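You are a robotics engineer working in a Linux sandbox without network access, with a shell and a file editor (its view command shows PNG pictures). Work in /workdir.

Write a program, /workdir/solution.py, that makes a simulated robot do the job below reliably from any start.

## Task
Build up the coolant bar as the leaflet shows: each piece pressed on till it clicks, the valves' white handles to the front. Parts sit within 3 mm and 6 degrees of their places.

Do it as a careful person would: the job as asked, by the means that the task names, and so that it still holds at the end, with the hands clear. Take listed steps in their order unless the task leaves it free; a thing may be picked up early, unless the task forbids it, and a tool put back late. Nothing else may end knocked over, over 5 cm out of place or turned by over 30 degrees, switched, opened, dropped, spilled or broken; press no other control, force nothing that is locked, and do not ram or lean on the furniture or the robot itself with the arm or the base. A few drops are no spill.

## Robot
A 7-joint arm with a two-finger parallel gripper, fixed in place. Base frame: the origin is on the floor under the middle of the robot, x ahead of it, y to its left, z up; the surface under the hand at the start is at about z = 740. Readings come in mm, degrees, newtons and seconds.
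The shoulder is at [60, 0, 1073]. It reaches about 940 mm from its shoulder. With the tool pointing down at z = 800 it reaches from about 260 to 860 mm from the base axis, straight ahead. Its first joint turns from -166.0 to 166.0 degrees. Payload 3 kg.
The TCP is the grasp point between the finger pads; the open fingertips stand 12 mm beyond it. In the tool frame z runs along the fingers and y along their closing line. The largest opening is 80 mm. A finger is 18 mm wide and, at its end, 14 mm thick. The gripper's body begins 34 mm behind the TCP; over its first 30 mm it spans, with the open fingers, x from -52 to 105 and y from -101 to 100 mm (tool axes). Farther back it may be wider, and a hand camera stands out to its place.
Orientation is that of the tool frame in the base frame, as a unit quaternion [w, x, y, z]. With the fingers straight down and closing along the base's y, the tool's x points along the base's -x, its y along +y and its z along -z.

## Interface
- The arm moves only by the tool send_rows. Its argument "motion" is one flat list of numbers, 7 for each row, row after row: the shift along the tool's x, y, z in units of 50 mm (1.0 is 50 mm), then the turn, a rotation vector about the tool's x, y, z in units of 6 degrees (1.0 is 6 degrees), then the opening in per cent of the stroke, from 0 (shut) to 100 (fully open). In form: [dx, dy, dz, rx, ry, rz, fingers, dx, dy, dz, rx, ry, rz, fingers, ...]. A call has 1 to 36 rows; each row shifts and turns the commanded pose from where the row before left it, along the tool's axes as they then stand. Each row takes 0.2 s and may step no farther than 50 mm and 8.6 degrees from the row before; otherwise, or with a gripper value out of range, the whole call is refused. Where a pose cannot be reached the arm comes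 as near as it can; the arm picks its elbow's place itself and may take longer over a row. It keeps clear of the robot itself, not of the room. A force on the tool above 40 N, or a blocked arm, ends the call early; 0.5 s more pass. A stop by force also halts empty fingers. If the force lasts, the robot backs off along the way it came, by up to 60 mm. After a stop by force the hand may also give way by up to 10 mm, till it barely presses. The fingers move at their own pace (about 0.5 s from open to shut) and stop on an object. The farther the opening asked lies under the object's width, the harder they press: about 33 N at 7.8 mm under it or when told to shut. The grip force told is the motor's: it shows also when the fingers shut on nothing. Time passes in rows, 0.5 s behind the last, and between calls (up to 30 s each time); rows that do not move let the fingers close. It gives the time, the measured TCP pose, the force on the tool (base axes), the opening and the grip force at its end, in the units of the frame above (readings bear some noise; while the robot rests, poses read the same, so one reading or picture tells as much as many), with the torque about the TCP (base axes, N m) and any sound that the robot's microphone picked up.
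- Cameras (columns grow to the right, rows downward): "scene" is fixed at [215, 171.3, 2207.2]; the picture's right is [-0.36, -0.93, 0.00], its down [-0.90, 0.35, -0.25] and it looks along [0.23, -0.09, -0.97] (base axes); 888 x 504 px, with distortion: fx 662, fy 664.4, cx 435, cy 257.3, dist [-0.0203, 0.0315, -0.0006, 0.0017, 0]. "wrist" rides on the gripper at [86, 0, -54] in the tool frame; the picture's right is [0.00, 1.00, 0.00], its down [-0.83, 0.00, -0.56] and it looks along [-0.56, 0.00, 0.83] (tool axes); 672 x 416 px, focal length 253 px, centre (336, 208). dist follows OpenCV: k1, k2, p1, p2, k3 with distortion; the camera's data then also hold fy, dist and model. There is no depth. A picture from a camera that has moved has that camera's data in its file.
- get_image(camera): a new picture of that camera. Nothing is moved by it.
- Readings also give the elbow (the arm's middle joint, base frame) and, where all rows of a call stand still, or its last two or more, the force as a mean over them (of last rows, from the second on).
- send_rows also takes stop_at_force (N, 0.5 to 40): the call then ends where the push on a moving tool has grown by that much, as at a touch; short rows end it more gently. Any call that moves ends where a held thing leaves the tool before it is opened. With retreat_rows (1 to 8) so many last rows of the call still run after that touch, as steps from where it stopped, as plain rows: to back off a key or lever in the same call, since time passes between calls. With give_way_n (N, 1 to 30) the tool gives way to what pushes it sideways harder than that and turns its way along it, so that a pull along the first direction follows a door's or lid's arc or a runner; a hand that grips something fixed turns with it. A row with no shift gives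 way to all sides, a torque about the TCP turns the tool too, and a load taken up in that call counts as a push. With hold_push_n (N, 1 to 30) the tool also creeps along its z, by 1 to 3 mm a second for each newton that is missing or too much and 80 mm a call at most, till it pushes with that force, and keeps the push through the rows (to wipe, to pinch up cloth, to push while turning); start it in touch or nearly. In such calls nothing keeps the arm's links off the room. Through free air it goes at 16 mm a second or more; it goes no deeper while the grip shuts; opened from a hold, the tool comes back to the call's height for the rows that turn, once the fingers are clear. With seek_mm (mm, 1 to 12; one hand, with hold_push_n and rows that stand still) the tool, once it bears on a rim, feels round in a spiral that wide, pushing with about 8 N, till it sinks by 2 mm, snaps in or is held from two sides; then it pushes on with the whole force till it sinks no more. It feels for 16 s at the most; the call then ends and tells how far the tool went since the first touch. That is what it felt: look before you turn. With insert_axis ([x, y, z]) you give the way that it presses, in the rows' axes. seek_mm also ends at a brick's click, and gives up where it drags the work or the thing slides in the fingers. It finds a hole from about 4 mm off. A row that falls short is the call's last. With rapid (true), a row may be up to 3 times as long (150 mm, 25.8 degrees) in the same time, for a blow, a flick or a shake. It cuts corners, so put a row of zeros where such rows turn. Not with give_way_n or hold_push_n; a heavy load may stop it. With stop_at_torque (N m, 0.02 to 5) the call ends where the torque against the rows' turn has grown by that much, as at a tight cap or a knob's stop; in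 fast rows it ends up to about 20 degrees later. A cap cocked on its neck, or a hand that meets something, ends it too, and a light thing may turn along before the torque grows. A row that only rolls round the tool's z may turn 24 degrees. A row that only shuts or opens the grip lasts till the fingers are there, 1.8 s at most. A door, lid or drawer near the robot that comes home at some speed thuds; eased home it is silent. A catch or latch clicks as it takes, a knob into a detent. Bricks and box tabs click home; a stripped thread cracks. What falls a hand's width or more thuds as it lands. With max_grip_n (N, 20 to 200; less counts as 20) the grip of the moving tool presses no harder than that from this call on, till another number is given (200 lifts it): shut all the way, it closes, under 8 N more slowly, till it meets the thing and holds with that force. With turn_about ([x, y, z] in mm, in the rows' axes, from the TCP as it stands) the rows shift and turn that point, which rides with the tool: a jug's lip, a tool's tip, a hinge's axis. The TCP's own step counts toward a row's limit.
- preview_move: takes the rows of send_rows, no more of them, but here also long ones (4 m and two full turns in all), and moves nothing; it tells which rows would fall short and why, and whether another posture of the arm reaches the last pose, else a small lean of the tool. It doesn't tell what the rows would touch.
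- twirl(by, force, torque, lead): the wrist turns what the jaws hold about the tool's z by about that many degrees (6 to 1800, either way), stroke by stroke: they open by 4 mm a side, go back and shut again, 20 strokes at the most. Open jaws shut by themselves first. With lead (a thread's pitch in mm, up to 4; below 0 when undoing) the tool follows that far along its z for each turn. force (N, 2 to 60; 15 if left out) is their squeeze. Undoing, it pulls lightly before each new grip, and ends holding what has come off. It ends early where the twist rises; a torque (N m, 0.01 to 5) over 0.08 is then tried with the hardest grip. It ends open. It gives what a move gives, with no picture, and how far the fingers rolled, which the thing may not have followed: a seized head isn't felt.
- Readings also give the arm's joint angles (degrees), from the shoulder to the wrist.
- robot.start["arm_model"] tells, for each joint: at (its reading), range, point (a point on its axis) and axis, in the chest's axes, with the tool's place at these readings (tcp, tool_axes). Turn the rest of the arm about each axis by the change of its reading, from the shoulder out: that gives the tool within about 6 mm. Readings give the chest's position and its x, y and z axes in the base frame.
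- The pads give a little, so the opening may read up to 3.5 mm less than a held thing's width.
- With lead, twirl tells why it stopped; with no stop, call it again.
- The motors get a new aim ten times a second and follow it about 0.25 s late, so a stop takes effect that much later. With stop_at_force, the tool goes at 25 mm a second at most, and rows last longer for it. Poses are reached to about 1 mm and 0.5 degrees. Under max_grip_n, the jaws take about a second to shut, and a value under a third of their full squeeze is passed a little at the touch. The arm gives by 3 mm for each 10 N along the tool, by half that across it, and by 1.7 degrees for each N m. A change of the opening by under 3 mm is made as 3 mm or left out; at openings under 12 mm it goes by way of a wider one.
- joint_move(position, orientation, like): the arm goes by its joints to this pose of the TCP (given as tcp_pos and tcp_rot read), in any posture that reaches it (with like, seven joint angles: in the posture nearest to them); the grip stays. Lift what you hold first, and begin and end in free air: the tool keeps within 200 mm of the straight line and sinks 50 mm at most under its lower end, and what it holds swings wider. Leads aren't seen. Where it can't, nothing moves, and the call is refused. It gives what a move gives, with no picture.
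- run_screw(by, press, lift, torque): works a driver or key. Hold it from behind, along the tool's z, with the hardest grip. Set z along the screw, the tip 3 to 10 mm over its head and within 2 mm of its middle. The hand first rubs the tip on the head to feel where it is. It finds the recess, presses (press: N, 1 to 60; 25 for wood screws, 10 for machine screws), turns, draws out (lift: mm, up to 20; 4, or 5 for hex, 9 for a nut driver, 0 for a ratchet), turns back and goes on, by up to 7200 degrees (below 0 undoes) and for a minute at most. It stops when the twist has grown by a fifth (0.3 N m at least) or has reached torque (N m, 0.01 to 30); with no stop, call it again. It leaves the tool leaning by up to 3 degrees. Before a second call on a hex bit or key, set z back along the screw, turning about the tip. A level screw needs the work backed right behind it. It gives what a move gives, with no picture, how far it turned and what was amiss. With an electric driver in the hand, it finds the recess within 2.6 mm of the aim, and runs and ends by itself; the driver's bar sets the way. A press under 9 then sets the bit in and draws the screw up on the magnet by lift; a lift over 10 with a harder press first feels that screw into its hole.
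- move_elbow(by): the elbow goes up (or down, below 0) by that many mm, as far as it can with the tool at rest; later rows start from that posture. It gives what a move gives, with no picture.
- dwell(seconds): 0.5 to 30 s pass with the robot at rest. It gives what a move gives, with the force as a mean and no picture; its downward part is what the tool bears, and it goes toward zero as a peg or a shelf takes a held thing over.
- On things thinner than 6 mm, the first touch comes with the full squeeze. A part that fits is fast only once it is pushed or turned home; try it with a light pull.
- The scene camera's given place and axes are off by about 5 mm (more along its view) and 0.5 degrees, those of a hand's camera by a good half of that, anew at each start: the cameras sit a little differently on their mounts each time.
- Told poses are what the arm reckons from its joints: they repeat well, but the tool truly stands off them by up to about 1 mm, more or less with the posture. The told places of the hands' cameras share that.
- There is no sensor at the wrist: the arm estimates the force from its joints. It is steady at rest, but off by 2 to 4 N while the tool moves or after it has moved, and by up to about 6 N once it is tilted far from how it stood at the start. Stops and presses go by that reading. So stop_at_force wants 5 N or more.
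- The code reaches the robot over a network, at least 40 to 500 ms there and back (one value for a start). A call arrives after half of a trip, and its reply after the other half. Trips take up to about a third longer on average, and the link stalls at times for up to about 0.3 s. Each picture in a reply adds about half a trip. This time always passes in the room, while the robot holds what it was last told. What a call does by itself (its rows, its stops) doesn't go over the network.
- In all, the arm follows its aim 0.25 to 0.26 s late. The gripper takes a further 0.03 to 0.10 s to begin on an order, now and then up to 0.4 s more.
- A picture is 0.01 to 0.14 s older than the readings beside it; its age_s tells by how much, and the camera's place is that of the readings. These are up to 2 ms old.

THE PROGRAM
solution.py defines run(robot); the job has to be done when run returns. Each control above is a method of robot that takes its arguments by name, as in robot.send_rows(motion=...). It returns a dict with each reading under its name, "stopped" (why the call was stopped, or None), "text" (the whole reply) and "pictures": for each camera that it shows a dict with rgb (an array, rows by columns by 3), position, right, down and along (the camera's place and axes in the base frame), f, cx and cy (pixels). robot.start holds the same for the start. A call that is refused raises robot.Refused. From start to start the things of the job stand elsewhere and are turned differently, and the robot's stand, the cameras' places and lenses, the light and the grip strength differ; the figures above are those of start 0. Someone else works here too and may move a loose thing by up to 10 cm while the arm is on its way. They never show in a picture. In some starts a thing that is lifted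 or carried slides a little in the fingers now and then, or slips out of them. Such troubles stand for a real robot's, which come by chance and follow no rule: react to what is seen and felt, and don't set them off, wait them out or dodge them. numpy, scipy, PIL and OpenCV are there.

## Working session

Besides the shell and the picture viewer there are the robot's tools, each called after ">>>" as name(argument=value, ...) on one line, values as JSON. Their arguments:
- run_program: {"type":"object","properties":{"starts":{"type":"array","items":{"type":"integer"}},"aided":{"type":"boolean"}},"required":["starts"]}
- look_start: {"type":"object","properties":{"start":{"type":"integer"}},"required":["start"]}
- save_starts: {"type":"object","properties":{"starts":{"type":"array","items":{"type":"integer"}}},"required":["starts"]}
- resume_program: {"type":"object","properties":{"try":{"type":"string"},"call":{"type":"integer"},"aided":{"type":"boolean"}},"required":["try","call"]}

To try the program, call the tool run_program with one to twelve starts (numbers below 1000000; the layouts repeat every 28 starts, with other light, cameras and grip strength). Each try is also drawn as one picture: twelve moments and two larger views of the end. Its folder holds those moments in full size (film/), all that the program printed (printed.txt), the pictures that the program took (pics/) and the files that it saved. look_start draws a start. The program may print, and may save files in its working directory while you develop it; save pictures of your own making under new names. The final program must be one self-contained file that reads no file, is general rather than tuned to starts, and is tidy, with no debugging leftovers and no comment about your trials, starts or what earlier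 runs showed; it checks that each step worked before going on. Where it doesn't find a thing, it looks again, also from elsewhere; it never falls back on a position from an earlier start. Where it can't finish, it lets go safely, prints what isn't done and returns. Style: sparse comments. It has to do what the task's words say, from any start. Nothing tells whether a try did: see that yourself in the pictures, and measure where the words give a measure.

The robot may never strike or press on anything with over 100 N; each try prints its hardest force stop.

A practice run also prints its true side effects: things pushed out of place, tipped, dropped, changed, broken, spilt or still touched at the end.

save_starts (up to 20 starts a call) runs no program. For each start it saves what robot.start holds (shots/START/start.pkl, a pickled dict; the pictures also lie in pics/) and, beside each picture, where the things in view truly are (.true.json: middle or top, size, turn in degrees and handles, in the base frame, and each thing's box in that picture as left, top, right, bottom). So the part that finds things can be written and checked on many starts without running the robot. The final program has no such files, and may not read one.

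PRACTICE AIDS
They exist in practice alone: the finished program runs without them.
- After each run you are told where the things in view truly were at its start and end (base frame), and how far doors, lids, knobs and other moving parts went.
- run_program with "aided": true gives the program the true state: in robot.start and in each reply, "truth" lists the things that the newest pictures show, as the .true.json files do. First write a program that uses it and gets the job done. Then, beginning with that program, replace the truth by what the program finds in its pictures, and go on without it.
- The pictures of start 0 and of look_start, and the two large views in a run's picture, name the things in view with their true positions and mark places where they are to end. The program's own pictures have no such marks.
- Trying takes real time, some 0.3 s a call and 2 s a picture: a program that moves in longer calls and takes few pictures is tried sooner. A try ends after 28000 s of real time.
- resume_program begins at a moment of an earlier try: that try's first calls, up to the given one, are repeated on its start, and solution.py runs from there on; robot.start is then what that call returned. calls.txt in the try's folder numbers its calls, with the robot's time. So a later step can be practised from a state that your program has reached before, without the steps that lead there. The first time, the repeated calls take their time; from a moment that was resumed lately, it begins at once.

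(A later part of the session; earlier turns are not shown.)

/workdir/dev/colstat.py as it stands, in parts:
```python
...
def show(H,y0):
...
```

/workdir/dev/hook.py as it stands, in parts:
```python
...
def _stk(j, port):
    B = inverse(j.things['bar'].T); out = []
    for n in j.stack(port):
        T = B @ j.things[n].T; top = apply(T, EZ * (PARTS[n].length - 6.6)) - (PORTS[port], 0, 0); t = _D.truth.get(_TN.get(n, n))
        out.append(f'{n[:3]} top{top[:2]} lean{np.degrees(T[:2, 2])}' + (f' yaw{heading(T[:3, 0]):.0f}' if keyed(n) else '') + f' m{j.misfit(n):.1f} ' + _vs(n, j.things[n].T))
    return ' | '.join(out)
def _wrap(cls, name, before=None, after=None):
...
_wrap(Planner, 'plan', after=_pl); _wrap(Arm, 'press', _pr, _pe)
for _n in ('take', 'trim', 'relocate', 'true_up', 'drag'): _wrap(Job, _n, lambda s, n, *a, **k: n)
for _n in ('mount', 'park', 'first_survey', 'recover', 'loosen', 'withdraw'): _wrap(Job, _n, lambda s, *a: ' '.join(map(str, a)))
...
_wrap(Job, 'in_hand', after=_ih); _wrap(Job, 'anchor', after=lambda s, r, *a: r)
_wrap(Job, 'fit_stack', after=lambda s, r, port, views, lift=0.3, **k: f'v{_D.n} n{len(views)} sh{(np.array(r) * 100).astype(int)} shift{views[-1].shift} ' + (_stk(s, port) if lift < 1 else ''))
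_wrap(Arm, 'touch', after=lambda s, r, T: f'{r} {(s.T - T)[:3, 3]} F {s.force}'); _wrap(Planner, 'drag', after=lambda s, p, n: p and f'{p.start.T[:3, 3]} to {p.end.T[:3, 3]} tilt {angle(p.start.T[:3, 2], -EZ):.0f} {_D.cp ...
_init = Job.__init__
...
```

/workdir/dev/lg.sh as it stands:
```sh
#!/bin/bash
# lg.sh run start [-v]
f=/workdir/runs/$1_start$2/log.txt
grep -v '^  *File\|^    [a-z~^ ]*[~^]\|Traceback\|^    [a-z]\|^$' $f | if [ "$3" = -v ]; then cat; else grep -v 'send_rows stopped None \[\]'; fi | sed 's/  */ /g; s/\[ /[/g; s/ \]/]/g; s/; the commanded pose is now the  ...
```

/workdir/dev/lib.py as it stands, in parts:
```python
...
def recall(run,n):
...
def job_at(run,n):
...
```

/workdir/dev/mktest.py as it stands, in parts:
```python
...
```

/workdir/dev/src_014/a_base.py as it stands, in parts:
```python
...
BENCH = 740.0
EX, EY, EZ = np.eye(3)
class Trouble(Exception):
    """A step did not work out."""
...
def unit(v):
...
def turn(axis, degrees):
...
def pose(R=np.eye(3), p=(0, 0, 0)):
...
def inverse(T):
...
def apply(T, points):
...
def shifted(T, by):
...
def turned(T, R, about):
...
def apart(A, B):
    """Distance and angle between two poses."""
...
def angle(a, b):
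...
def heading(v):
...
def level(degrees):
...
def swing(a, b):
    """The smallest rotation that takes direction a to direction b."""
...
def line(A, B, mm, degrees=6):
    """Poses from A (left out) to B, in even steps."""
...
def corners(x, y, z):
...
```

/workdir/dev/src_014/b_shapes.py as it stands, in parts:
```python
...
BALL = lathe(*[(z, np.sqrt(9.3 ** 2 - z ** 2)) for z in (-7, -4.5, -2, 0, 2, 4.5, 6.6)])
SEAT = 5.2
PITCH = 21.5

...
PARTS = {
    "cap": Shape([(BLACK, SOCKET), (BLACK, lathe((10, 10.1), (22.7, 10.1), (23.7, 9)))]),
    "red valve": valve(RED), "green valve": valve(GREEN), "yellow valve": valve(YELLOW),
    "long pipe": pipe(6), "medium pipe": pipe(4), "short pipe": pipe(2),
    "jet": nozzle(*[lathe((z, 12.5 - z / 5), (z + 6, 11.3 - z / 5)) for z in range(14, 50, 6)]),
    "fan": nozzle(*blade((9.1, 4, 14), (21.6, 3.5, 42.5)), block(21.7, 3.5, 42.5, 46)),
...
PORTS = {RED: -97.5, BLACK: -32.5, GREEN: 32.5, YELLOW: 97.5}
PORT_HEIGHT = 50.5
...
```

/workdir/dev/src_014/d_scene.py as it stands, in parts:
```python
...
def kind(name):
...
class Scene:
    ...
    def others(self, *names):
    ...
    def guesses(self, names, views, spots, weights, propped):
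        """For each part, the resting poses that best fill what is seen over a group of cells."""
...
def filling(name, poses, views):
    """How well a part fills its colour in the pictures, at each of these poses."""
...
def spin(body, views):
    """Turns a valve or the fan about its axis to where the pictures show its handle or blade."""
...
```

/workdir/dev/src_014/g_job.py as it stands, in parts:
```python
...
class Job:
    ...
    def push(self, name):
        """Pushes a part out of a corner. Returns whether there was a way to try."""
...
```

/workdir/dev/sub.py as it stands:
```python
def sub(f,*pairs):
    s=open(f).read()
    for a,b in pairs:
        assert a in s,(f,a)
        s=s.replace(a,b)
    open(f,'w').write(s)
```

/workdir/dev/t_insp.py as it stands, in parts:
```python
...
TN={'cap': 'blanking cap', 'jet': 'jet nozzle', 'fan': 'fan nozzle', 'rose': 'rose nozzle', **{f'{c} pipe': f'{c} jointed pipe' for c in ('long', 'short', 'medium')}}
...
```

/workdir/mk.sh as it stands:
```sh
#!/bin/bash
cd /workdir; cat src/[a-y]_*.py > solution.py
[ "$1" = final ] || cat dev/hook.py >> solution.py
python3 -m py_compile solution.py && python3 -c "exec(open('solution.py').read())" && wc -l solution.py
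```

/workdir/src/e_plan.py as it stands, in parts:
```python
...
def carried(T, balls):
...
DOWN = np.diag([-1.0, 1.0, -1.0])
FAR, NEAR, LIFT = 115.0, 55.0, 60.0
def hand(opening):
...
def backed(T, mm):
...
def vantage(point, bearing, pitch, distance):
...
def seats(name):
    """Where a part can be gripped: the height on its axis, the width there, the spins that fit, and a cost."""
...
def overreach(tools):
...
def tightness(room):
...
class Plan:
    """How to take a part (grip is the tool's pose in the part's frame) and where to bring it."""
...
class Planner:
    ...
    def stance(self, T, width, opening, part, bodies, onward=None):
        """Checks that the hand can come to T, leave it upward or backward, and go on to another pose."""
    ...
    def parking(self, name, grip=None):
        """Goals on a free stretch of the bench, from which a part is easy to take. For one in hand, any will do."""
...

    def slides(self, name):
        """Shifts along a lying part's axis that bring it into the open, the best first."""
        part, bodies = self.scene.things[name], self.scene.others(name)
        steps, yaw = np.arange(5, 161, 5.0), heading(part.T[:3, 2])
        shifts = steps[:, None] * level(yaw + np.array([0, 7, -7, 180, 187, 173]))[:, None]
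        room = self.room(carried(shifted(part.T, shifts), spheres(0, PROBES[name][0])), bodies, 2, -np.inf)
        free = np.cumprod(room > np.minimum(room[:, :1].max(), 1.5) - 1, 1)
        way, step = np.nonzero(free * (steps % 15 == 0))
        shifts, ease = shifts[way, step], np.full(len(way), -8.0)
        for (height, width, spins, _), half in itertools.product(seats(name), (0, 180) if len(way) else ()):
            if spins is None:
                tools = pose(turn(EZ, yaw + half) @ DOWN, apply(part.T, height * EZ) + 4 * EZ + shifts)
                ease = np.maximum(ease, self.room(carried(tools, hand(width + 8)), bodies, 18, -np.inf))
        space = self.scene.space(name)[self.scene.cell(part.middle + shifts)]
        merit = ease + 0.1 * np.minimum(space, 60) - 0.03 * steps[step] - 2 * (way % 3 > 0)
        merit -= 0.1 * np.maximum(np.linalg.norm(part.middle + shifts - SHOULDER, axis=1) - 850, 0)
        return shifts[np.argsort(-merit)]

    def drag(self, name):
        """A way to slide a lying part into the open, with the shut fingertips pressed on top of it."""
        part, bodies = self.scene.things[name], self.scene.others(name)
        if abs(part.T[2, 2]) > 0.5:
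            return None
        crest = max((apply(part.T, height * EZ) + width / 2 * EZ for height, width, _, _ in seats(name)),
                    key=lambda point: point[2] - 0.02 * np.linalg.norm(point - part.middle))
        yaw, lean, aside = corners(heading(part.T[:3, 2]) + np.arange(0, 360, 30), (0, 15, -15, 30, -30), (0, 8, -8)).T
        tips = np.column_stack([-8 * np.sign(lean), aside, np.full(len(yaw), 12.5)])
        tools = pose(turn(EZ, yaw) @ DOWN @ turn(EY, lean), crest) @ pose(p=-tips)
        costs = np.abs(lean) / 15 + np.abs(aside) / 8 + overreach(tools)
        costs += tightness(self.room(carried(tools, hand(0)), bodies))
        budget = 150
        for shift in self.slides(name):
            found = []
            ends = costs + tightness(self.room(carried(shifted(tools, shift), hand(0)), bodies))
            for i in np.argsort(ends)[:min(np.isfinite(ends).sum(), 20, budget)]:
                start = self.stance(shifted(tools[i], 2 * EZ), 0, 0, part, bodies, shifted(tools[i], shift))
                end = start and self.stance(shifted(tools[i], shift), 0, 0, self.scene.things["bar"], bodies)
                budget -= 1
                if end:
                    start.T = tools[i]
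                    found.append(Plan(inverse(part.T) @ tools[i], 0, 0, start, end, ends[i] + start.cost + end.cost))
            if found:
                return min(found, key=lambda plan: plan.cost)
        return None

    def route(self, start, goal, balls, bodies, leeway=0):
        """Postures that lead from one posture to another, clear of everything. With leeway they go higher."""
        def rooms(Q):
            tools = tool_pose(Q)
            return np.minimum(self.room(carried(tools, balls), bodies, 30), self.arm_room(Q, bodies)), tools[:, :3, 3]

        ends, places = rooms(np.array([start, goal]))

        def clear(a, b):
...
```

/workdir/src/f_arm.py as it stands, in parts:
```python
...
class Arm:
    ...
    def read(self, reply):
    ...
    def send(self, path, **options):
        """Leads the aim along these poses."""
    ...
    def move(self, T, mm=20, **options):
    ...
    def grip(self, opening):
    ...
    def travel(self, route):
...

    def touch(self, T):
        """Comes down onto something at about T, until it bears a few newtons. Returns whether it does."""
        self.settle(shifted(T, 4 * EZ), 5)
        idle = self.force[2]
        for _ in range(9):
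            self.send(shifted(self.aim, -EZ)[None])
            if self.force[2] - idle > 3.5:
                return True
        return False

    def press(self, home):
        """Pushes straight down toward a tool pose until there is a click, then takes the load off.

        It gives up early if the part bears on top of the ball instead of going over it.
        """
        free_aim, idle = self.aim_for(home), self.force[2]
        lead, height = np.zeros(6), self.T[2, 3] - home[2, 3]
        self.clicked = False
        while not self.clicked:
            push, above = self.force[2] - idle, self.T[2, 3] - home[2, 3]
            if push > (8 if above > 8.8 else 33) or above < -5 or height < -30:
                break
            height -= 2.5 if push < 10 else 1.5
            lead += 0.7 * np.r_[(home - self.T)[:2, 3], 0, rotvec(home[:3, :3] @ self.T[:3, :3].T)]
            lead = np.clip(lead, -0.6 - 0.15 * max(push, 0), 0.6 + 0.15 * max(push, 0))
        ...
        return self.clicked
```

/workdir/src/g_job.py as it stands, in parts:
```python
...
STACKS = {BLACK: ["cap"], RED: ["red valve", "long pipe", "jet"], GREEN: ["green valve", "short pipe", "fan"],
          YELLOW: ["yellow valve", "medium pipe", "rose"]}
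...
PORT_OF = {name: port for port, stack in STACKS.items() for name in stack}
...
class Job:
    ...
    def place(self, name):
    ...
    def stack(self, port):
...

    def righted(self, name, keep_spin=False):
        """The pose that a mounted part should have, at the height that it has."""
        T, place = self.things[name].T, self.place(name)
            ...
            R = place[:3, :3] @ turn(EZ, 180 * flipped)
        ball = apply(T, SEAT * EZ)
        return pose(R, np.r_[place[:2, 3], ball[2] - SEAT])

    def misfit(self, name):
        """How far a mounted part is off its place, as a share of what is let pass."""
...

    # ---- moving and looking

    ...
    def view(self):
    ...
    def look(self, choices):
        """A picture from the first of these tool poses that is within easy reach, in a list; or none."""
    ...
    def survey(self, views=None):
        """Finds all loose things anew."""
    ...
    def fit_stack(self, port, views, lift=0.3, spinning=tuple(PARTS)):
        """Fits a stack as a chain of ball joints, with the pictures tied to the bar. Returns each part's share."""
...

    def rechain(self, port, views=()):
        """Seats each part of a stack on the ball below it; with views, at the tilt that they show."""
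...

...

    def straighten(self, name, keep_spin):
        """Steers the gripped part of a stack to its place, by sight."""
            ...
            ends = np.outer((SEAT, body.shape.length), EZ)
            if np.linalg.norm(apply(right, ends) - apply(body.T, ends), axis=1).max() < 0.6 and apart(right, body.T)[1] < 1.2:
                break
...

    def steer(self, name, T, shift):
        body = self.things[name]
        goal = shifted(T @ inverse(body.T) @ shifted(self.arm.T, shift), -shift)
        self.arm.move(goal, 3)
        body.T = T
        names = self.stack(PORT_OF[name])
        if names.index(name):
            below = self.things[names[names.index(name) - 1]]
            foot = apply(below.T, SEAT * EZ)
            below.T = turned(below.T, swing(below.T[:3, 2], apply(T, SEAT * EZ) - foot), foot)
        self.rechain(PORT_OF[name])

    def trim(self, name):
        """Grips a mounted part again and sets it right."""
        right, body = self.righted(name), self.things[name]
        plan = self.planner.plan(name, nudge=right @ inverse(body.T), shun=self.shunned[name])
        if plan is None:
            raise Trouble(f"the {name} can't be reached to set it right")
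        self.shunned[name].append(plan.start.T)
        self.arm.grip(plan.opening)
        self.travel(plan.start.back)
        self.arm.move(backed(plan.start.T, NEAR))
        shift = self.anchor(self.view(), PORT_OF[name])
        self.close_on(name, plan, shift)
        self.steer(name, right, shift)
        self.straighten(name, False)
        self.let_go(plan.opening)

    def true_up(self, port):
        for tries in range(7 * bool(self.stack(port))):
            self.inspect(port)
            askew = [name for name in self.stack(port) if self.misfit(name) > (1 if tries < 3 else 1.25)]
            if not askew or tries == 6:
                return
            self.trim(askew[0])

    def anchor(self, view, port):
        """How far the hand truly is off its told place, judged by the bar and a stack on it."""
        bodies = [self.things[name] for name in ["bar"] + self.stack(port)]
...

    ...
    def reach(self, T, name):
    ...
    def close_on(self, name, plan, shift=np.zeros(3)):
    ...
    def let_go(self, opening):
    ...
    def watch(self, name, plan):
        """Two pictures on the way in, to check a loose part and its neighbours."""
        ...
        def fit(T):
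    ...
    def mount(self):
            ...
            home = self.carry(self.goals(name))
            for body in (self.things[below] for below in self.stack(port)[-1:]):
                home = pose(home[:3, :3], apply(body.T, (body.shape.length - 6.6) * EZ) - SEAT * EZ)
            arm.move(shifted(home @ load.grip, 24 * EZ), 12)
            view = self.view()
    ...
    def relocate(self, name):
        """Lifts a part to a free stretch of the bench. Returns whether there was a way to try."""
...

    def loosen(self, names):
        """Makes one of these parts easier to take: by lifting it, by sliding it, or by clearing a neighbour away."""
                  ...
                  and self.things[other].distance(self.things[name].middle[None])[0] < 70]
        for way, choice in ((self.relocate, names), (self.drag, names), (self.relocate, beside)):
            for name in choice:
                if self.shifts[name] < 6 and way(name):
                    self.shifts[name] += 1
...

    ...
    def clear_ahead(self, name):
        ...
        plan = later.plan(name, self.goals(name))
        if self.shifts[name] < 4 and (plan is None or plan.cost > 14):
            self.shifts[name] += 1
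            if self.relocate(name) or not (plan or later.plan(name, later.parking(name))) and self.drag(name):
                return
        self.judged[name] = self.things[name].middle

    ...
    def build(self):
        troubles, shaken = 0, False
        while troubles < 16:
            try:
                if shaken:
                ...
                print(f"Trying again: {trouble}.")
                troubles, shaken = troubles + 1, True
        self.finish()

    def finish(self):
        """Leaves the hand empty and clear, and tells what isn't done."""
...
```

```bash
cd /workdir && cat >> dev/sub.py <<'E'
def cut(f,a,b,new):
    s=open(f).read(); i=s.index(a); k=s.index(b,i); open(f,'w').write(s[:i]+new+s[k:])
E
python3 - <<'E'
exec(open('dev/sub.py').read())
cut('src/e_plan.py','    def drag(self, name)','    def route(','''    def pushers(self, name, way, on_top):
        """Ways to set a fingertip behind an edge of a part, or on its crest, each as cost, tool pose and opening."""
        part, bodies, found = self.scene.things[name], self.scene.others(name), []
        X, side = apply(part.T, part.shape.points), np.cross(EZ, way)
        along, crest = X @ way, X[X[:, 2].argmax()]
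        spots = [(0, crest + 16 * side * (side @ (X.mean(0) - crest) > 99) + 14 * way)] if on_top else []
        for height in () if on_top else np.arange(X[:, 2].min() + 2.5, crest[2] - 3.5, 3):
            front = along[X[:, 2] > height - 1.5].min() - 3
            if along[X[:, 2] > height + 3].min() < front + 13:
                spots.append(((height - BENCH) / 12, front * way + (part.middle @ side) * side + height * EZ))
        yaw, roll, pitch = corners(range(0, 360, 90), (0, 15, -15, 30, -30), (0, 20, -20)).T
        R = turn(way, roll) @ turn(side, pitch) @ turn(EZ, heading(way) + yaw) @ DOWN
        for (cost, spot), opening in itertools.product(spots, (0, 80)):
            ends = np.sign(R[:, :, 1] @ -way)[:, None, None] * corners((-9, 9), (opening / 2 or -14, opening / 2 + 14), (0,))
            tips = (ends + 12.5 * EZ) @ R.swapaxes(1, 2)
            lead = np.outer((tips @ way).max(1), way) + np.outer((tips @ side).mean(1), side)
            tools = pose(R, spot - lead - np.outer(tips[..., 2].min(1), EZ))
            room = self.room(carried(tools, hand(opening)), bodies + [part] * (not on_top))
            costs = cost + (np.abs(roll) + np.abs(pitch)) / 20 + tightness(room) + overreach(tools)
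            found += [(c, T, opening) for c, T, y in zip(costs, tools, yaw) if c < np.inf and (y % 180 or not opening)]
        return sorted(found, key=lambda pusher: pusher[0])

    def shove(self, name, on_top):
        """A way to slide a lying part along its axis into the open."""
        part, bodies, pushers, budget = self.scene.things[name], self.scene.others(name), {}, 150
        for shift in self.slides(name, 45 if on_top else 160) if abs(part.T[2, 2]) < 0.5 else ():
            key, found = round(heading(shift)), []
            if key not in pushers:
                pushers[key] = self.pushers(name, unit(shift), on_top)
            for cost, T, opening in pushers[key][:60]:
                onward = shifted(T, shift)
                if budget > 0 and len(found) < 6 and self.room(carried(line(T, onward, 10), hand(opening)), bodies).min() > 1.5:
                    start = self.stance(shifted(T, 3 * on_top * EZ), opening, opening, part, bodies, onward)
                    end = start and self.stance(onward, opening, opening, self.scene.things["bar"], bodies)
                    budget -= 1
                    if end:
                        found.append(Plan(inverse(part.T) @ T, 0, opening, start, end, cost + start.cost + end.cost))
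            if found:
                return min(found, key=lambda plan: plan.cost)
        return None

''')
sub('src/e_plan.py',('crest + 16 * side * (side @ (X.mean(0) - crest) > 99) + 14 * way','crest + 6 * way'),('def slides(self, name):','def slides(self, name, reach):'),('np.arange(5, 161, 5.0), heading','np.arange(5, reach + 1, 5.0), heading'))
cut('src/g_job.py','    def drag(self, name)','    def loosen(','''    def push(self, name, on_top=False):
        """Slides a part out of a corner, from behind or by its top. Returns whether there was a way to try."""
        arm, plan = self.arm, self.planner.shove(name, on_top)
        if plan:
            self.watch(name, plan)
            arm.move(backed(plan.start.T, FAR))
            plan = self.planner.shove(name, on_top)
        if plan is None:
            return False
        arm.grip(plan.opening)
        self.travel(plan.start.back)
        self.reach(plan.start.T, name)
        if not on_top or arm.touch():
            stroke = (plan.end.T - plan.start.T)[:3, 3] * (1, 1, 0)
            arm.send(line(arm.aim, shifted(arm.aim, stroke), 4), stop_at_force=15 if on_top else 9)
            arm.move(shifted(arm.T, 6 * EZ if on_top else -2 * unit(stroke)), 3)
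        self.let_go(plan.opening)
        self.survey()
        return True

    def stroke(self, name):
        return self.push(name, on_top=True)

''')
sub('src/g_job.py',('(self.drag, names), (self.relocate, beside))','(self.push, names), (self.relocate, beside), (self.stroke, names))'),
('''            if self.relocate(name) or not (plan or later.plan(name, later.parking(name))) and self.drag(name):
                return
''','''            if self.relocate(name) or not (plan or later.plan(name, later.parking(name))) and self.loosen([name]):
                return
'''),('''        if self.shifts[name] < 4 and (plan is None or plan.cost > 14):''','''        if self.shifts[name] < 12 and (plan is None or plan.cost > 14 and self.shifts[name] < 2):'''),('if self.shifts[name] < 6 and way(name)','if self.shifts[name] < 16 and way(name)'))
cut('src/f_arm.py','    def touch(','    def press(','''    def touch(self):
        """Comes down onto something just below, until it bears a few newtons. Returns whether it does."""
        idle = self.force[2]
        for _ in range(9):
            self.send(shifted(self.aim, -EZ)[None])
            if self.force[2] - idle > 5:
                return True
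        return False

''')
sub('dev/hook.py',("'true_up', 'drag')","'true_up', 'push')"),("_wrap(Arm, 'touch', after=lambda s, r, T: f'{r} {(s.T - T)[:3, 3]} F {s.force}'); _wrap(Planner, 'drag', after=lambda s, p, n: p and f'","_wrap(Arm, 'touch', after=lambda s, r: f'{r} F {s.force}'); _wrap(Planner, 'shove', after=lambda s, p, n, top: p and f'top {top} open {p.opening} "))
E
cat > dev/t_drag.py <<'E'
exec(open('/workdir/dev/lib.py').read())
import re
cases=[('014_start12',n,'jet') for n in (13,21,29,37,45)]
for r in ('013_start4','013_start6','014_start11'):
    L=open(f'/workdir/runs/{r}/log.txt').read()
    for m in re.finditer(r'push ([a-z ]+)\n.*shove -> \[.*\n.*watch -> v(\d+)',L): cases.append((r,int(m[2]),m[1]))
for r,n,nm in cases:
    j,v,d=job_at(r,n); B=inverse(j.things['bar'].T); T0=j.things[nm].T; print(r,n,nm,apply(B,j.things[nm].middle).round(),(B@T0)[:3,2],len(j.mounted))
    for top in (False,True):
        j.things[nm].T=T0; t0=time.time(); p=j.planner.shove(nm,top)
        print('   ',p and f'{B[:3,:3]@(p.end.T-p.start.T)[:3,3]} z{p.start.T[2,3]-752.5:.0f} o{p.opening} t{angle(p.start.T[:3,2],-EZ):.0f} c{p.cost:.1f}','%.0fs'%(time.time()-t0),end=' ')
        if p and not top: j.things[nm].T=shifted(T0,(p.end.T-p.start.T)[:3,3]); q=j.planner.plan(nm,j.planner.parking(nm)); print('then',q and round(q.cost,1),end='')
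    print()
E
OMP_NUM_THREADS=1 python3 dev/t_drag.py
```

```text
014_start12 13 jet [-59.  45.  10.] [-1.  -0.  -0.2] 0
    [-149.8   -7.3   -0. ] z7 o80 t0 c1.9 3s then 5.5    [15.   0.7 -3. ] z30 o0 t0 c0.5 1s 
014_start12 21 jet [-42.  43.  10.] [-0.9  0.5 -0.3] 0
    None 5s     [-39.8  21.   -3. ] z31 o80 t0 c1.8 1s 
014_start12 29 jet [-36.  49.  10.] [-0.9  0.5 -0.3] 0
    None 5s     [-13.2   7.2  -3. ] z35 o0 t20 c2.7 1s 
014_start12 37 jet [-14.  66.   9.] [-0.3  0.9 -0.3] 0
    None 5s     [-10.4  28.1  -3. ] z36 o0 t36 c4.7 1s 
014_start12 45 jet [-12.  60.  10.] [-0.5  0.8 -0.3] 0
    None 5s     [-22.5  39.   -3. ] z38 o0 t25 c4.0 1s 
013_start4 13 fan [ 45. -45.  11.] [-1.  -0.2 -0.2] 0
    [-117.7  -23.2   -0. ] z4 o80 t0 c2.4 3s then 4.7    [-42.8 -14.   -3. ] z31 o0 t0 c0.7 1s 
013_start4 21 fan [-38. -46.  11.] [-1.   0.  -0.2] 0
    [-149.3  -14.1   -0. ] z3 o80 t0 c2.0 3s then 5.3    [29.7 -4.5 -3. ] z31 o0 t0 c0.6 1s 
013_start4 32 rose [162.  27.  19.] [ 0.  0. -1.] 0
    None 0s     None 0s 
013_start6 21 fan [36. 52. 11.] [ 0.7 -0.7 -0.2] 0
    [-67.1  60.    0. ] z19 o80 t0 c3.2 2s then 4.9    [-33.5  30.   -3. ] z31 o0 t0 c0.5 1s 
014_start11 13 medium pipe [-22.  57.  13.] [ 1.   0.2 -0. ] 0
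    [132.8  24.1   0. ] z3 o0 t0 c2.3 3s then 5.7    [29.5  5.4 -3. ] z29 o0 t0 c0.7 1s 
```

```bash
cd /workdir && python3 - <<'E'
exec(open('dev/sub.py').read())
sub('src/e_plan.py',('''        """Shifts along a lying part's axis that bring it into the open, the best first."""''','''        """Shifts that bring a part into the open, the best first. One that lies is only slid along its axis."""'''),
('''        shifts = steps[:, None] * level(yaw + np.array([0, 7, -7, 180, 187, 173]))[:, None]
''','''        upright = abs(part.T[2, 2]) > 0.7
        shifts = steps[:, None] * level(yaw + (np.arange(0, 360, 30) if upright else np.r_[0, 7, -7, 180, 187, 173]))[:, None]
'''),('free * (steps % 15 == 0))','free * (steps % 15 == 0) * (steps > 15))'),
('''        for (height, width, spins, _), half in itertools.product(seats(name), (0, 180) if len(way) else ()):
            if spins is None:
                tools = pose(turn(EZ, yaw + half)''','''        for (height, width, spins, _), across in itertools.product(seats(name), range(0, 360, 45 if upright else 180)):
            if spins is None and len(way):
                tools = pose(turn(EZ, yaw + across)'''),('- 2 * (way % 3 > 0)','- 2 * (way % 3 > 0) * (not upright)'),
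('''        for height in () if on_top else np.arange(X[:, 2].min() + 2.5, crest[2] - 3.5, 3):''','''        for height in () if on_top else np.arange(X[:, 2].min() + 2.5, crest[2] - 3.5, 3)[:8]:'''),
('"""A way to slide a lying part along its axis into the open."""','"""A way to slide a part into the open with a fingertip."""'),
(' if abs(part.T[2, 2]) < 0.5 else ():\n            key',':\n            key'))
# stacks: perched parts
cut('src/g_job.py','    def rechain(self','    def straighten(','''    def ball(self, name):
        """Where the ball is that a mounted part sits on."""
        names = self.stack(PORT_OF[name])
        for below in names[:STACKS[PORT_OF[name]].index(name)][-1:]:
            return apply(self.things[below].T, (PARTS[below].length - 6.6) * EZ)
        return apply(self.things["bar"].T, (PORTS[PORT_OF[name]], 0, PORT_HEIGHT + SEAT))

    def rise(self, name):
        return apply(self.things[name].T, SEAT * EZ)[2] - self.ball(name)[2]

    def rechain(self, port, views=(), perched=None):
        """Seats each part of a stack on the ball below it; with views, at the tilt that they show."""
        for name in self.stack(port):
            body, ball = self.things[name], self.ball(name) + PERCH * EZ * (name == perched)
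            body.T = shifted(body.T, ball - apply(body.T, SEAT * EZ))
            if views:
                leans = corners(np.arange(-40, 41, 2.5), np.arange(-40, 41, 2.5), (0,))
                R = turn(leans + 1e-6 * EX, np.linalg.norm(leans, axis=1)) @ swing(body.T[:3, 2], EZ) @ body.T[:3, :3]
                poses = pose(R, ball - SEAT * R[:, :, 2])
                body.T = poses[filling(name, poses, views).argmax()]

    def best_fit(self, port, views, perched=None):
        """Fits a stack from several first guesses. Returns the parts' shares and poses."""
        names, fits = self.stack(port), []
        self.rechain(port, perched=perched)
        for tries in range(4):
            if tries == 2:
                if max(min(shares) for shares, _ in fits) > 0.65:
                    break
                self.rechain(port, views, perched)
            for name in filter(keyed, names if tries else ()):
                spin(self.things[name], views)
            fits.append((self.fit_stack(port, views, 1 if perched else 0.3), [self.things[name].T for name in names]))
        return max(fits, key=lambda fit: sum(fit[0]))

    def inspect(self, port):
        """Measures a stack from two sides. Parts that are not on it no longer count as mounted."""
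        names = self.stack(port)
        top = apply(self.place(names[-1]), PARTS[names[-1]].length * EZ)
        span, back = top[2] - BENCH - 40, heading(self.things["bar"].T[:3, 1])
        self.arm.grip(80)
        views = []
        for side in np.array([1, -1]) * (np.sign(self.arm.T[:3, 0] @ self.things["bar"].T[:3, 0]) or 1):
            views += self.look([vantage(top - span * 0.4 * EZ, back + side * bearing, pitch, 125 + 0.45 * span + extra)
                                for extra in (0, 40, 90) for pitch in (36, 48) for bearing in (42, 28, 56)])
        if not views:
            raise Trouble("a stack could not be looked at")
        shares, poses = self.best_fit(port, views)
        for name in [name for name, share in zip(names, shares) if share < 0.6][:1]:
            other = self.best_fit(port, views, perched=name)
            shares, poses = other if sum(other[0]) > sum(shares) + 0.15 else (shares, poses)
        for name, T in zip(names, poses):
            self.things[name].T = T
        for i, share in enumerate(self.fit_stack(port, views, lift=1.5)):
            if share < 0.35:
                self.mounted -= set(names[i:])
                raise Trouble(f"the {names[i]} is not on its ball")

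''')
cut('src/g_job.py','    def steer(self','    def trim(','''    def steer(self, name, T, shift):
        """Moves the gripped part of a stack to a pose, and presses it on again if it has come off its ball."""
        arm, body, names = self.arm, self.things[name], self.stack(PORT_OF[name])
        goal = shifted(T @ inverse(body.T) @ shifted(arm.T, shift), -shift)
        arm.move(shifted(goal, self.rise(name) * EZ), 3)
        if not arm.clicked:
            arm.move(shifted(goal, (PERCH + 1) * EZ), 3)
            arm.press(goal)
        body.T = T
        for below in (self.things[other] for other in names[:names.index(name)][-1:]):
            foot = apply(below.T, SEAT * EZ)
            below.T = turned(below.T, swing(below.T[:3, 2], apply(T, SEAT * EZ) - foot), foot)
        self.rechain(PORT_OF[name])

''')
cut('src/g_job.py','    def trim(self','    def anchor(','''    def trim(self, name):
        """Grips a mounted part again and sets it right. Returns whether it could be reached."""
        right, body = self.righted(name), self.things[name]
        plan = self.planner.plan(name, nudge=right @ inverse(body.T), shun=self.shunned[name])
        if plan is None:
            return False
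        self.shunned[name].append(plan.start.T)
        self.arm.grip(plan.opening)
        self.travel(plan.start.back)
        self.arm.move(backed(plan.start.T, NEAR))
        shift = self.anchor(self.view(), PORT_OF[name])
        self.close_on(name, plan, shift)
        self.arm.clicked = self.rise(name) < 3.5
        self.steer(name, right, shift)
        self.straighten(name, False)
        self.let_go(plan.opening)
        return True

    def true_up(self, port):
        for tries in range(7 * bool(self.stack(port))):
            self.inspect(port)
            askew = [name for name in self.stack(port) if self.misfit(name) > (1 if tries < 3 else 1.25)]
            if tries == 6 or not any(self.trim(name) for name in askew):
                return

''')
sub('src/g_job.py',('''        """The pose that a mounted part should have, at the height that it has."""''','''        """The pose that a mounted part should have, at the height of the ball below it."""'''),
('''        ball = apply(T, SEAT * EZ)
        return pose(R, np.r_[place[:2, 3], ball[2] - SEAT])''','''        return pose(R, np.r_[place[:2, 3], self.ball(name)[2] - SEAT])'''),
('''            for body in (self.things[below] for below in self.stack(port)[-1:]):
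                home = pose(home[:3, :3], apply(body.T, (body.shape.length - 6.6) * EZ) - SEAT * EZ)
''','''            home = pose(home[:3, :3], self.ball(name) - SEAT * EZ)
'''),('"""Where the ball is that a mounted part sits on."""','"""Where the ball is that a part sits on, or is next to go on."""'),
('''        troubles, shaken = 0, False
        while troubles < 16:
''','''        troubles, most, shaken = 0, 0, False
        while troubles < 14:
'''),('''                troubles, shaken = troubles + 1, True
''','''                troubles, shaken = troubles + 1, True
            if not self.unchecked and len(self.mounted) > most:
                troubles, most = 0, len(self.mounted)
'''))
sub('src/b_shapes.py',('SEAT = 5.2\nPITCH = 21.5','SEAT, PERCH, PITCH = 5.2, 7.0, 21.5'))
sub('dev/hook.py',("(_stk(s, port) if lift < 1 else '')","(_stk(s, port) if lift > 1 or len(views) == 1 else '')"),("f' m{j.misfit(n):.1f} '","f' r{j.rise(n):.1f} m{j.misfit(n):.1f} '"))
E
cat dev/t_insp.py | head -40
```

```text
exec(open('/workdir/dev/lib.py').read())
import re
TN={'cap': 'blanking cap', 'jet': 'jet nozzle', 'fan': 'fan nozzle', 'rose': 'rose nozzle', **{f'{c} pipe': f'{c} jointed pipe' for c in ('long', 'short', 'medium')}}
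def cases(pat):
    for f in sorted(glob.glob(f'/workdir/runs/{pat}/log.txt')):
        seen=set()
        for l in open(f):
            m=re.search(r'fit_stack -> v(\d+) n2 .*?shift\[.*?\] (\w\w\w) top',l)
            if m and m[1] not in seen:
                seen.add(m[1]); yield f.split('/')[-2],int(m[1]),{'cap':BLACK,'red':RED,'gre':GREEN,'yel':YELLOW}[m[2]]
if __name__=='__main__':
  rng=np.random.default_rng(0); Y=[];S={};E=[]
  for run,n,port in cases(sys.argv[1]):
    j,v,d=job_at(run,n); v0,_=recall(run,n-1); v0.lens=v.lens; views=[v0,v]
    for name in j.stack(port):
        if keyed(name): j.things[name].T=j.things[name].T@pose(turn(EZ,rng.normal()*float(sys.argv[2])))
    j.look=lambda c,it=iter(views):[next(it)]; j.arm.grip=lambda o:0
    sh=[]; fs=j.fit_stack
    j.fit_stack=lambda *a,**k:(sh.append(fs(*a,**k)),sh[-1])[1]
    try: j.inspect(port)
    except Trouble as e: print(run,n,e)
    for name,s in zip(j.stack(port),sh[-1]):
        t=d['truth'].get(TN.get(name,name)); S.setdefault(kind(name),[]).append(s)
        if t and keyed(name):
            y=wrap(heading(j.things[name].T[:3,0])-t['yaw']); y=(y+90)%180-90 if name=='fan' else y; Y.append(y)
            if abs(y)>2.5: print(run,n,name,round(y,1),len(sh))
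  print('yaw',len(Y),np.mean(Y),np.std(Y)); print({k:np.percentile(np.array(s)*100,(0,10,50)) for k,s in S.items()})
```

```bash
cd /workdir && cat > dev/t_rise.py <<'E'
__name__='x'
exec(open('/workdir/dev/t_insp.py').read())
R={}; Z={'cap':803,'valve':819.2,'short pipe':863.5,'medium pipe':885,'long pipe':906.2,'fan':902,'rose':940.6,'jet':989.6}
for pat in sys.argv[1:]:
  for run,n,port in list(cases(pat)):
    j,v,d=job_at(run,n); v0,_=recall(run,n-1); v0.lens=v.lens; views=[v0,v]
    j.look=lambda c,it=iter(views):[next(it)]; j.arm.grip=lambda o:0
    try: j.inspect(port)
    except Trouble as e: print(run,n,e)
    for name in j.stack(port):
        t=d['truth'].get(TN.get(name,name))
        if not t: continue
        dz=t['centre'][2]-Z.get(name,Z.get(kind(name))); r=j.rise(name)
        if dz>1.5 or abs(r)>1.1: print(run[1:],n,name,'true %.1f rise %.1f'%(dz,r),t['tilt'],end=' | ')
        else: R.setdefault(kind(name),[]).append(r)
print(); print({k:(len(r),round(np.mean(r),2),round(np.std(r),2)) for k,r in R.items()})
E
OMP_NUM_THREADS=1 python3 dev/t_rise.py 014_start1 014_start3 013_start4 014_start9 2>&1 | sed 's/np.float64//g'
```

```text
14_start1 105 short pipe true 0.5 rise -1.7 2 | 14_start1 109 green valve true 0.8 rise 1.1 0 | 14_start1 109 short pipe true 0.5 rise -1.7 0 | 14_start1 115 short pipe true -0.5 rise -1.6 0 | 14_start1 123 short pipe true -0.5 rise -1.5 0 | 14_start1 131 short pipe true -0.5 rise -1.6 0 | 14_start1 139 short pipe true -0.5 rise -1.8 0 | 14_start1 144 short pipe true -0.5 rise -1.7 0 | 14_start1 150 short pipe true 0.5 rise -1.7 1 | 14_start1 156 short pipe true 0.5 rise -1.6 0 | 14_start1 160 green valve true -0.2 rise 1.1 0 | 14_start1 160 short pipe true 0.5 rise -1.7 0 | 14_start1 186 jet true 2.4 rise 1.7 2 | 14_start1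 192 jet true 2.4 rise 1.6 2 | 14_start1 196 jet true 2.4 rise 1.5 2 | 14_start3 41 green valve true 6.8 rise 7.7 10 | 14_start3 62 yellow valve true 0.8 rise 1.2 7 | 14_start3 67 yellow valve true 0.8 rise 1.2 1 | 14_start3 69 green valve true 6.8 rise 7.6 10 | 14_start3 83 green valve true 6.8 rise 7.6 10 | 14_start3 97 green valve true 6.8 rise 7.6 10 | 14_start3 111 green valve true 6.8 rise 7.6 10 | 14_start3 125 green valve true 6.8 rise 7.6 10 | 14_start3 139 green valve true 6.8 rise 7.6 10 | 14_start3 153 green valve true 6.8 rise 7.5 10 | 14_start3 167 green valve true 6.8 rise 7.6 10 | 14_start3 181 green valve true 6.8 rise 7.6 10 | 14_start3 185 green valve true 6.8 rise 7.4 5 | 14_start3 201 green valve true 4.8 rise 6.9 16 | 14_start3 215 green valve true 4.8 rise 6.9 16 | 13_start4 143 short pipe true -0.5 rise -1.1 1 | 13_start4 143 fan true -2.0 rise 1.8 31 | 13_start4 149 fan true -1.0 rise 1.9 27 | 13_start4 154 fan true -1.0 rise 1.9 29 | 13_start4 158 fan true 2.0 rise 2.2 1 | 13_start4 164 fan true 1.0 rise 2.2 9 | 13_start4 168 fan true 2.0 rise 2.3 0 | 13_start4 191 fan true 2.0 rise 1.9 0 | 14_start9 147 long pipe true -0.2 rise -1.2 0 | 
{'cap': (7, (0.14), (0.07)), 'valve': (81, (0.49), (0.26)), 'pipe': (57, (-0.63), (0.26)), 'fan': (24, (0.44), (0.4)), 'rose': (8, (0.07), (0.14)), 'jet': (8, (0.12), (0.57))}
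```

```bash
cd /workdir && python3 dev/mktest.py 014.12 12 "j.push('jet'); j.relocate('jet'); j.survey()"
```

```text
2129 solution.py
```

>>> resume_program(try="014_start12", call=44, aided=true)

```text
start 12: the program ran to its end; ended at 313 s after 104 calls; force stops 0; side effects: none; picture: runs/017_start12/film.png
truly, at the start (base frame, mm): blanking cap middle [441.0, 540.0, 752.0], turned 63.0 degrees; red valve middle [307.0, 671.0, 761.0], turned 151.0 degrees; green valve middle [202.0, 574.0, 750.0], turned 163.0 degrees; yellow valve middle [347.0, 581.0, 781.0], turned -65.0 degrees; long jointed pipe middle [871.0, 252.0, 823.0], turned -42.0 degrees; short jointed pipe middle [630.0, 185.0, 753.0], turned -164.0 degrees; medium jointed pipe middle [803.0, 256.0, 765.0], turned 90.0 degrees; jet nozzle middle [553.0, 494.0, 749.0], turned 91.0 degrees; fan nozzle middle [436.0, 395.0, 750.0], turned 130.0 degrees; rose nozzle middle [607.0, 232.0, 759.0], turned 155.0 degrees; valve board middle [307.0, 612.0, 751.0], turned -77.0 degrees
truly, at the end (base frame, mm): blanking cap middle [441.0, 540.0, 752.0], turned 63.0 degrees; red valve middle [307.0, 671.0, 761.0], turned 151.0 degrees; green valve middle [202.0, 574.0, 750.0], turned 163.0 degrees; yellow valve middle [347.0, 581.0, 781.0], turned -65.0 degrees; long jointed pipe middle [871.0, 252.0, 823.0], turned -42.0 degrees; short jointed pipe middle [630.0, 185.0, 753.0], turned -164.0 degrees; medium jointed pipe middle [803.0, 256.0, 765.0], turned 90.0 degrees; jet nozzle middle [305.0, 421.0, 749.0], turned 178.0 degrees; fan nozzle middle [436.0, 395.0, 750.0], turned 130.0 degrees; rose nozzle middle [607.0, 232.0, 759.0], turned 155.0 degrees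; pipe board middle [844.0, 223.0, 751.0], turned -42.0 degrees
t 312.1 mounted 0
```

```bash
cd /workdir && dev/lg.sh 017 12 | cut -c1-120 | grep -v 'in_hand'; tail -1 runs/014_start1/calls.txt; python3 dev/mktest.py 014.1 196 "
    j.inspect(RED); s=j.steer
    def steer(*a): j.arm.clicked=False; j.steer=s; s(*a)
    j.steer=steer; j.trim('jet'); j.inspect(RED)
"
```

```text
 104 c1 push jet
 104 c1 shove -> top False open 80 [544.8 502. 765.] to [433.8 602.8 765.] tilt 0 2s
 112 c6 watch -> v2 err [0.7 0. -0.1] tilt 105.0/104
 114 c7 shove -> top False open 80 [544.9 501.7 764.] to [432.1 600.6 764.] tilt 0 2s
 141 c18 survey 
 188 c44 survey -> v8 eye [-1.2 -0.2 0.2 5.9 10.6 0.] missing [] 16s
 188 c44 relocate jet
 188 c44 plan -> jet c9.2(0.9,1.8) lean-75 z13 w25/31 tilt28 1s
 188 c44 take jet
 218 c52 watch -> v10 err [0.2 0.1 -0.1] tilt 105.0/104
 218 c52 plan -> jet c10.0(0.5,1.9) lean-98 z28 w17/28 tilt8 1s
 229 c59 watch -> v12 err [0.1 0.3 -0.1] tilt 105.0/104
 229 c59 plan -> jet c7.9(0.5,1.8) lean-98 z28 w17/28 tilt7 1s
 240 c65 close_on -> w 15.3 F [-0.2 -0.3 0.]
 242 c66 park 
 254 c72 send_rows stopped stopped in row 5: the force on the tool changed by as much as was asked; the commanded pose n
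 260 c75 survey 
 312 c104 survey -> v19 eye [-1.2 -0.2 0.2 5.9 10.6 0.] missing [] 19s
 312 c104 END []
1112 2059.6 s get_image
2129 solution.py
```

>>> resume_program(try="014_start1", call=1112, aided=true)

```text
start 1: the program ran to its end; ended at 2139 s after 47 calls; force stops 0; side effects: none; picture: runs/018_start1/film.png
truly, at the start (base frame, mm): blanking cap middle [663.0, 463.0, 752.0], turned 97.0 degrees; red valve middle [664.0, 389.0, 765.0], turned 57.0 degrees; green valve middle [577.0, 288.0, 781.0], turned -93.0 degrees; yellow valve middle [656.0, 297.0, 781.0], turned -69.0 degrees; long jointed pipe middle [655.0, -260.0, 823.0], turned -90.0 degrees; short jointed pipe middle [516.0, -125.0, 753.0], turned -118.0 degrees; medium jointed pipe middle [674.0, 144.0, 753.0], turned 26.0 degrees; jet nozzle middle [552.0, -396.0, 749.0], turned -50.0 degrees; fan nozzle middle [539.0, 109.0, 750.0], turned 79.0 degrees; rose nozzle middle [740.0, -273.0, 759.0], turned 144.0 degrees; pipe board middle [615.0, -260.0, 751.0], turned -90.0 degrees
truly, at the end (base frame, mm): blanking cap middle [595.0, 83.0, 803.0], turned -12.0 degrees; red valve middle [587.0, 148.0, 819.0], turned -91.0 degrees; green valve middle [587.0, 17.0, 819.0], turned -89.0 degrees; yellow valve middle [587.0, -47.0, 819.0], turned -91.0 degrees; long jointed pipe middle [595.0, 148.0, 906.0], turned -7.0 degrees; short jointed pipe middle [595.0, 18.0, 864.0], turned -92.0 degrees; medium jointed pipe middle [596.0, -48.0, 885.0], turned -104.0 degrees; jet nozzle middle [596.0, 148.0, 990.0], turned -16.0 degrees; fan nozzle middle [595.0, 18.0, 902.0], turned 90.0 degrees; rose nozzle middle [596.0, -48.0, 940.0], turned 104.0 degrees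; valve board middle [618.0, 331.0, 751.0], turned -81.0 degrees; leaflet middle [898.0, 104.0, 873.0], turned -81.0 degrees
t 2138.1 mounted 10
```

```bash
cd /workdir && dev/lg.sh 018 1 -v | sed 's/red top.*| jet/jet/; s/send_rows stopped None//' | cut -c1-170
```

```text
 2075 c9 fit_stack -> v2 n2 sh[84 97 87] shift[-0.2 -0.1 -1.] 
 2075 c9 fit_stack -> v2 n2 sh[86 97 90] shift[-0.3 -0.2 -0.7] 
 2075 c9 fit_stack -> v2 n2 sh[86 98 92] shift[-0.4 -0.2 -0.6] jet top[-1.9 -0.7] lean[-1.5 -0.6] r1.6 m1.3 err [-0.1 0.1 -1.2] tilt 1.6/2
 2075 c9 trim jet
 2075 c9 plan -> jet c2.4(0.9,0.9) lean-38 z11 w25/36 tilt36 3s
 2088 c15 anchor -> [-0. -0.2 -0.8]
 2097 c20 close_on -> w 24.9 F [1.8 3.1 -1.4]
 2100 c22  ['heard: pop'] [595.9 145.7 983.6] [3.2, 2.1, -1.9] 24.9
 2100 c22 press tilt 37 dir [-0.2 0.6] q [2 14 3 116 38 68 -128] idle [3.2 2.1 -1.9]
 2102 c23  [] [0.7 -0.8 5.9] [3.1, 3.0, 1.6] 24.9
 2103 c24  [] [0.3 -1. 4.7] [3.3, 2.9, 4.7] 24.9
 2105 c25  [] [0.5 -0.5 4.2] [3.6, 2.6, 7.4] 24.9
 2106 c26  [] [1.2 -0.1 2.8] [2.9, 2.7, 11.8] 24.9
 2107 c27  [] [0.2 -0.1 2.2] [2.6, 2.9, 13.5] 24.9
 2109 c28  ['heard: snap'] [0.1 0.3 0.2] [2.0, 3.1, 11.3] 24.9
 2110 c29  [] [-0.5 -0.6 0.] [2.5, 3.2, -0.7] 24.9
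 2110 c29 press -> True rot [0. 0. -0.2]
 2110 c30 fit_stack -> v4 n1 sh[87 85 71] shift[0.7 -0.7 -0.5] jet top[2. 0.2] lean[1.7 0.5] r-0.1 m0.9 err [0.4 -1.8 -0.8] tilt 1.8/0
 2112 c32 fit_stack -> v5 n1 sh[96 85 88] shift[0.5 -0.7 -0.4] jet top[-0.3 0.1] lean[0.7 0.2] r-0.1 m0.3 err [0.4 -0.8 -0.9] tilt 0.7/2
 2114 c34 fit_stack -> v6 n1 sh[93 87 84] shift[0.5 -0.5 -0.5] jet top[-1.2 -0.7] lean[-2. -0.7] r-0.0 m0.6 err [-0.2 -0.7 -0.7] tilt 2.1/3
 2138 c47 fit_stack -> v8 n2 sh[77 98 92] shift[0.1 0.2 -0.2] 
 2138 c47 fit_stack -> v8 n2 sh[75 97 92] shift[0.1 0.3 -0.2] 
 2138 c47 fit_stack -> v8 n2 sh[75 97 92] shift[-0. 0.3 -0.1] jet top[-0.3 0.1] lean[-0.6 -0.1] r0.4 m0.3 err [-0.5 -0.2 -0.4] tilt 0.6/1
 2138 c47 END ['cap', 'fan', 'green valve', 'jet', 'long pipe', 'medium pipe', 'red valve', 'rose', 'short pipe', 'yellow valve']
```

```bash
cd /workdir && python3 - <<'E'
exec(open('dev/sub.py').read())
cut('src/g_job.py','    def misfit(self','    # ---- moving and looking','''    def unseated(self, name):
        """How far a mounted part stands too high on its ball, as a share of what is let pass."""
        return self.rise(name) / (1.5 if name == self.stack(PORT_OF[name])[-1] else 3.5)

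    def misfit(self, name):
        """How far a mounted part is off its place, as a share of what is let pass."""
        T, right, shape = self.things[name].T, self.righted(name), PARTS[name]
        awaits = kind(name) in ("valve", "pipe") and name == self.stack(PORT_OF[name])[-1]
        point = EZ * (shape.length - 6.6) if awaits else shape.middle
        offset = np.linalg.norm(apply(T - right, point)[:2])
        return max(offset / (1.4 if awaits else 1.7), apart(T, right)[1] / 3.4, self.unseated(name))

''')
s=open('src/g_job.py').read(); a=s.index('    def ball(self'); b=s.index('    def rechain(')
blk=s[a:b]; s=s[:a]+s[b:]; s=s.replace('    def righted(self',blk+'    def righted(self'); open('src/g_job.py','w').write(s)
sub('src/g_job.py',('self.arm.clicked = self.rise(name) < 3.5','self.arm.clicked = self.unseated(name) < 1'),
('''            if np.linalg.norm(apply(right, ends) - apply(body.T, ends), axis=1).max() < 0.6 and apart(right, body.T)[1] < 1.2:''','''            if np.linalg.norm(apply(right - body.T, ends)[:, :2], axis=1).max() < 0.6 and apart(right, body.T)[1] < 1.2:'''),
('''        """Moves the gripped part of a stack to a pose, and presses it on again if it has come off its ball."""''','''        """Moves the gripped part of a stack to a pose. One that is not clicked home is lifted and pressed on anew."""'''))
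E
./mk.sh
```

```text
2133 solution.py
```

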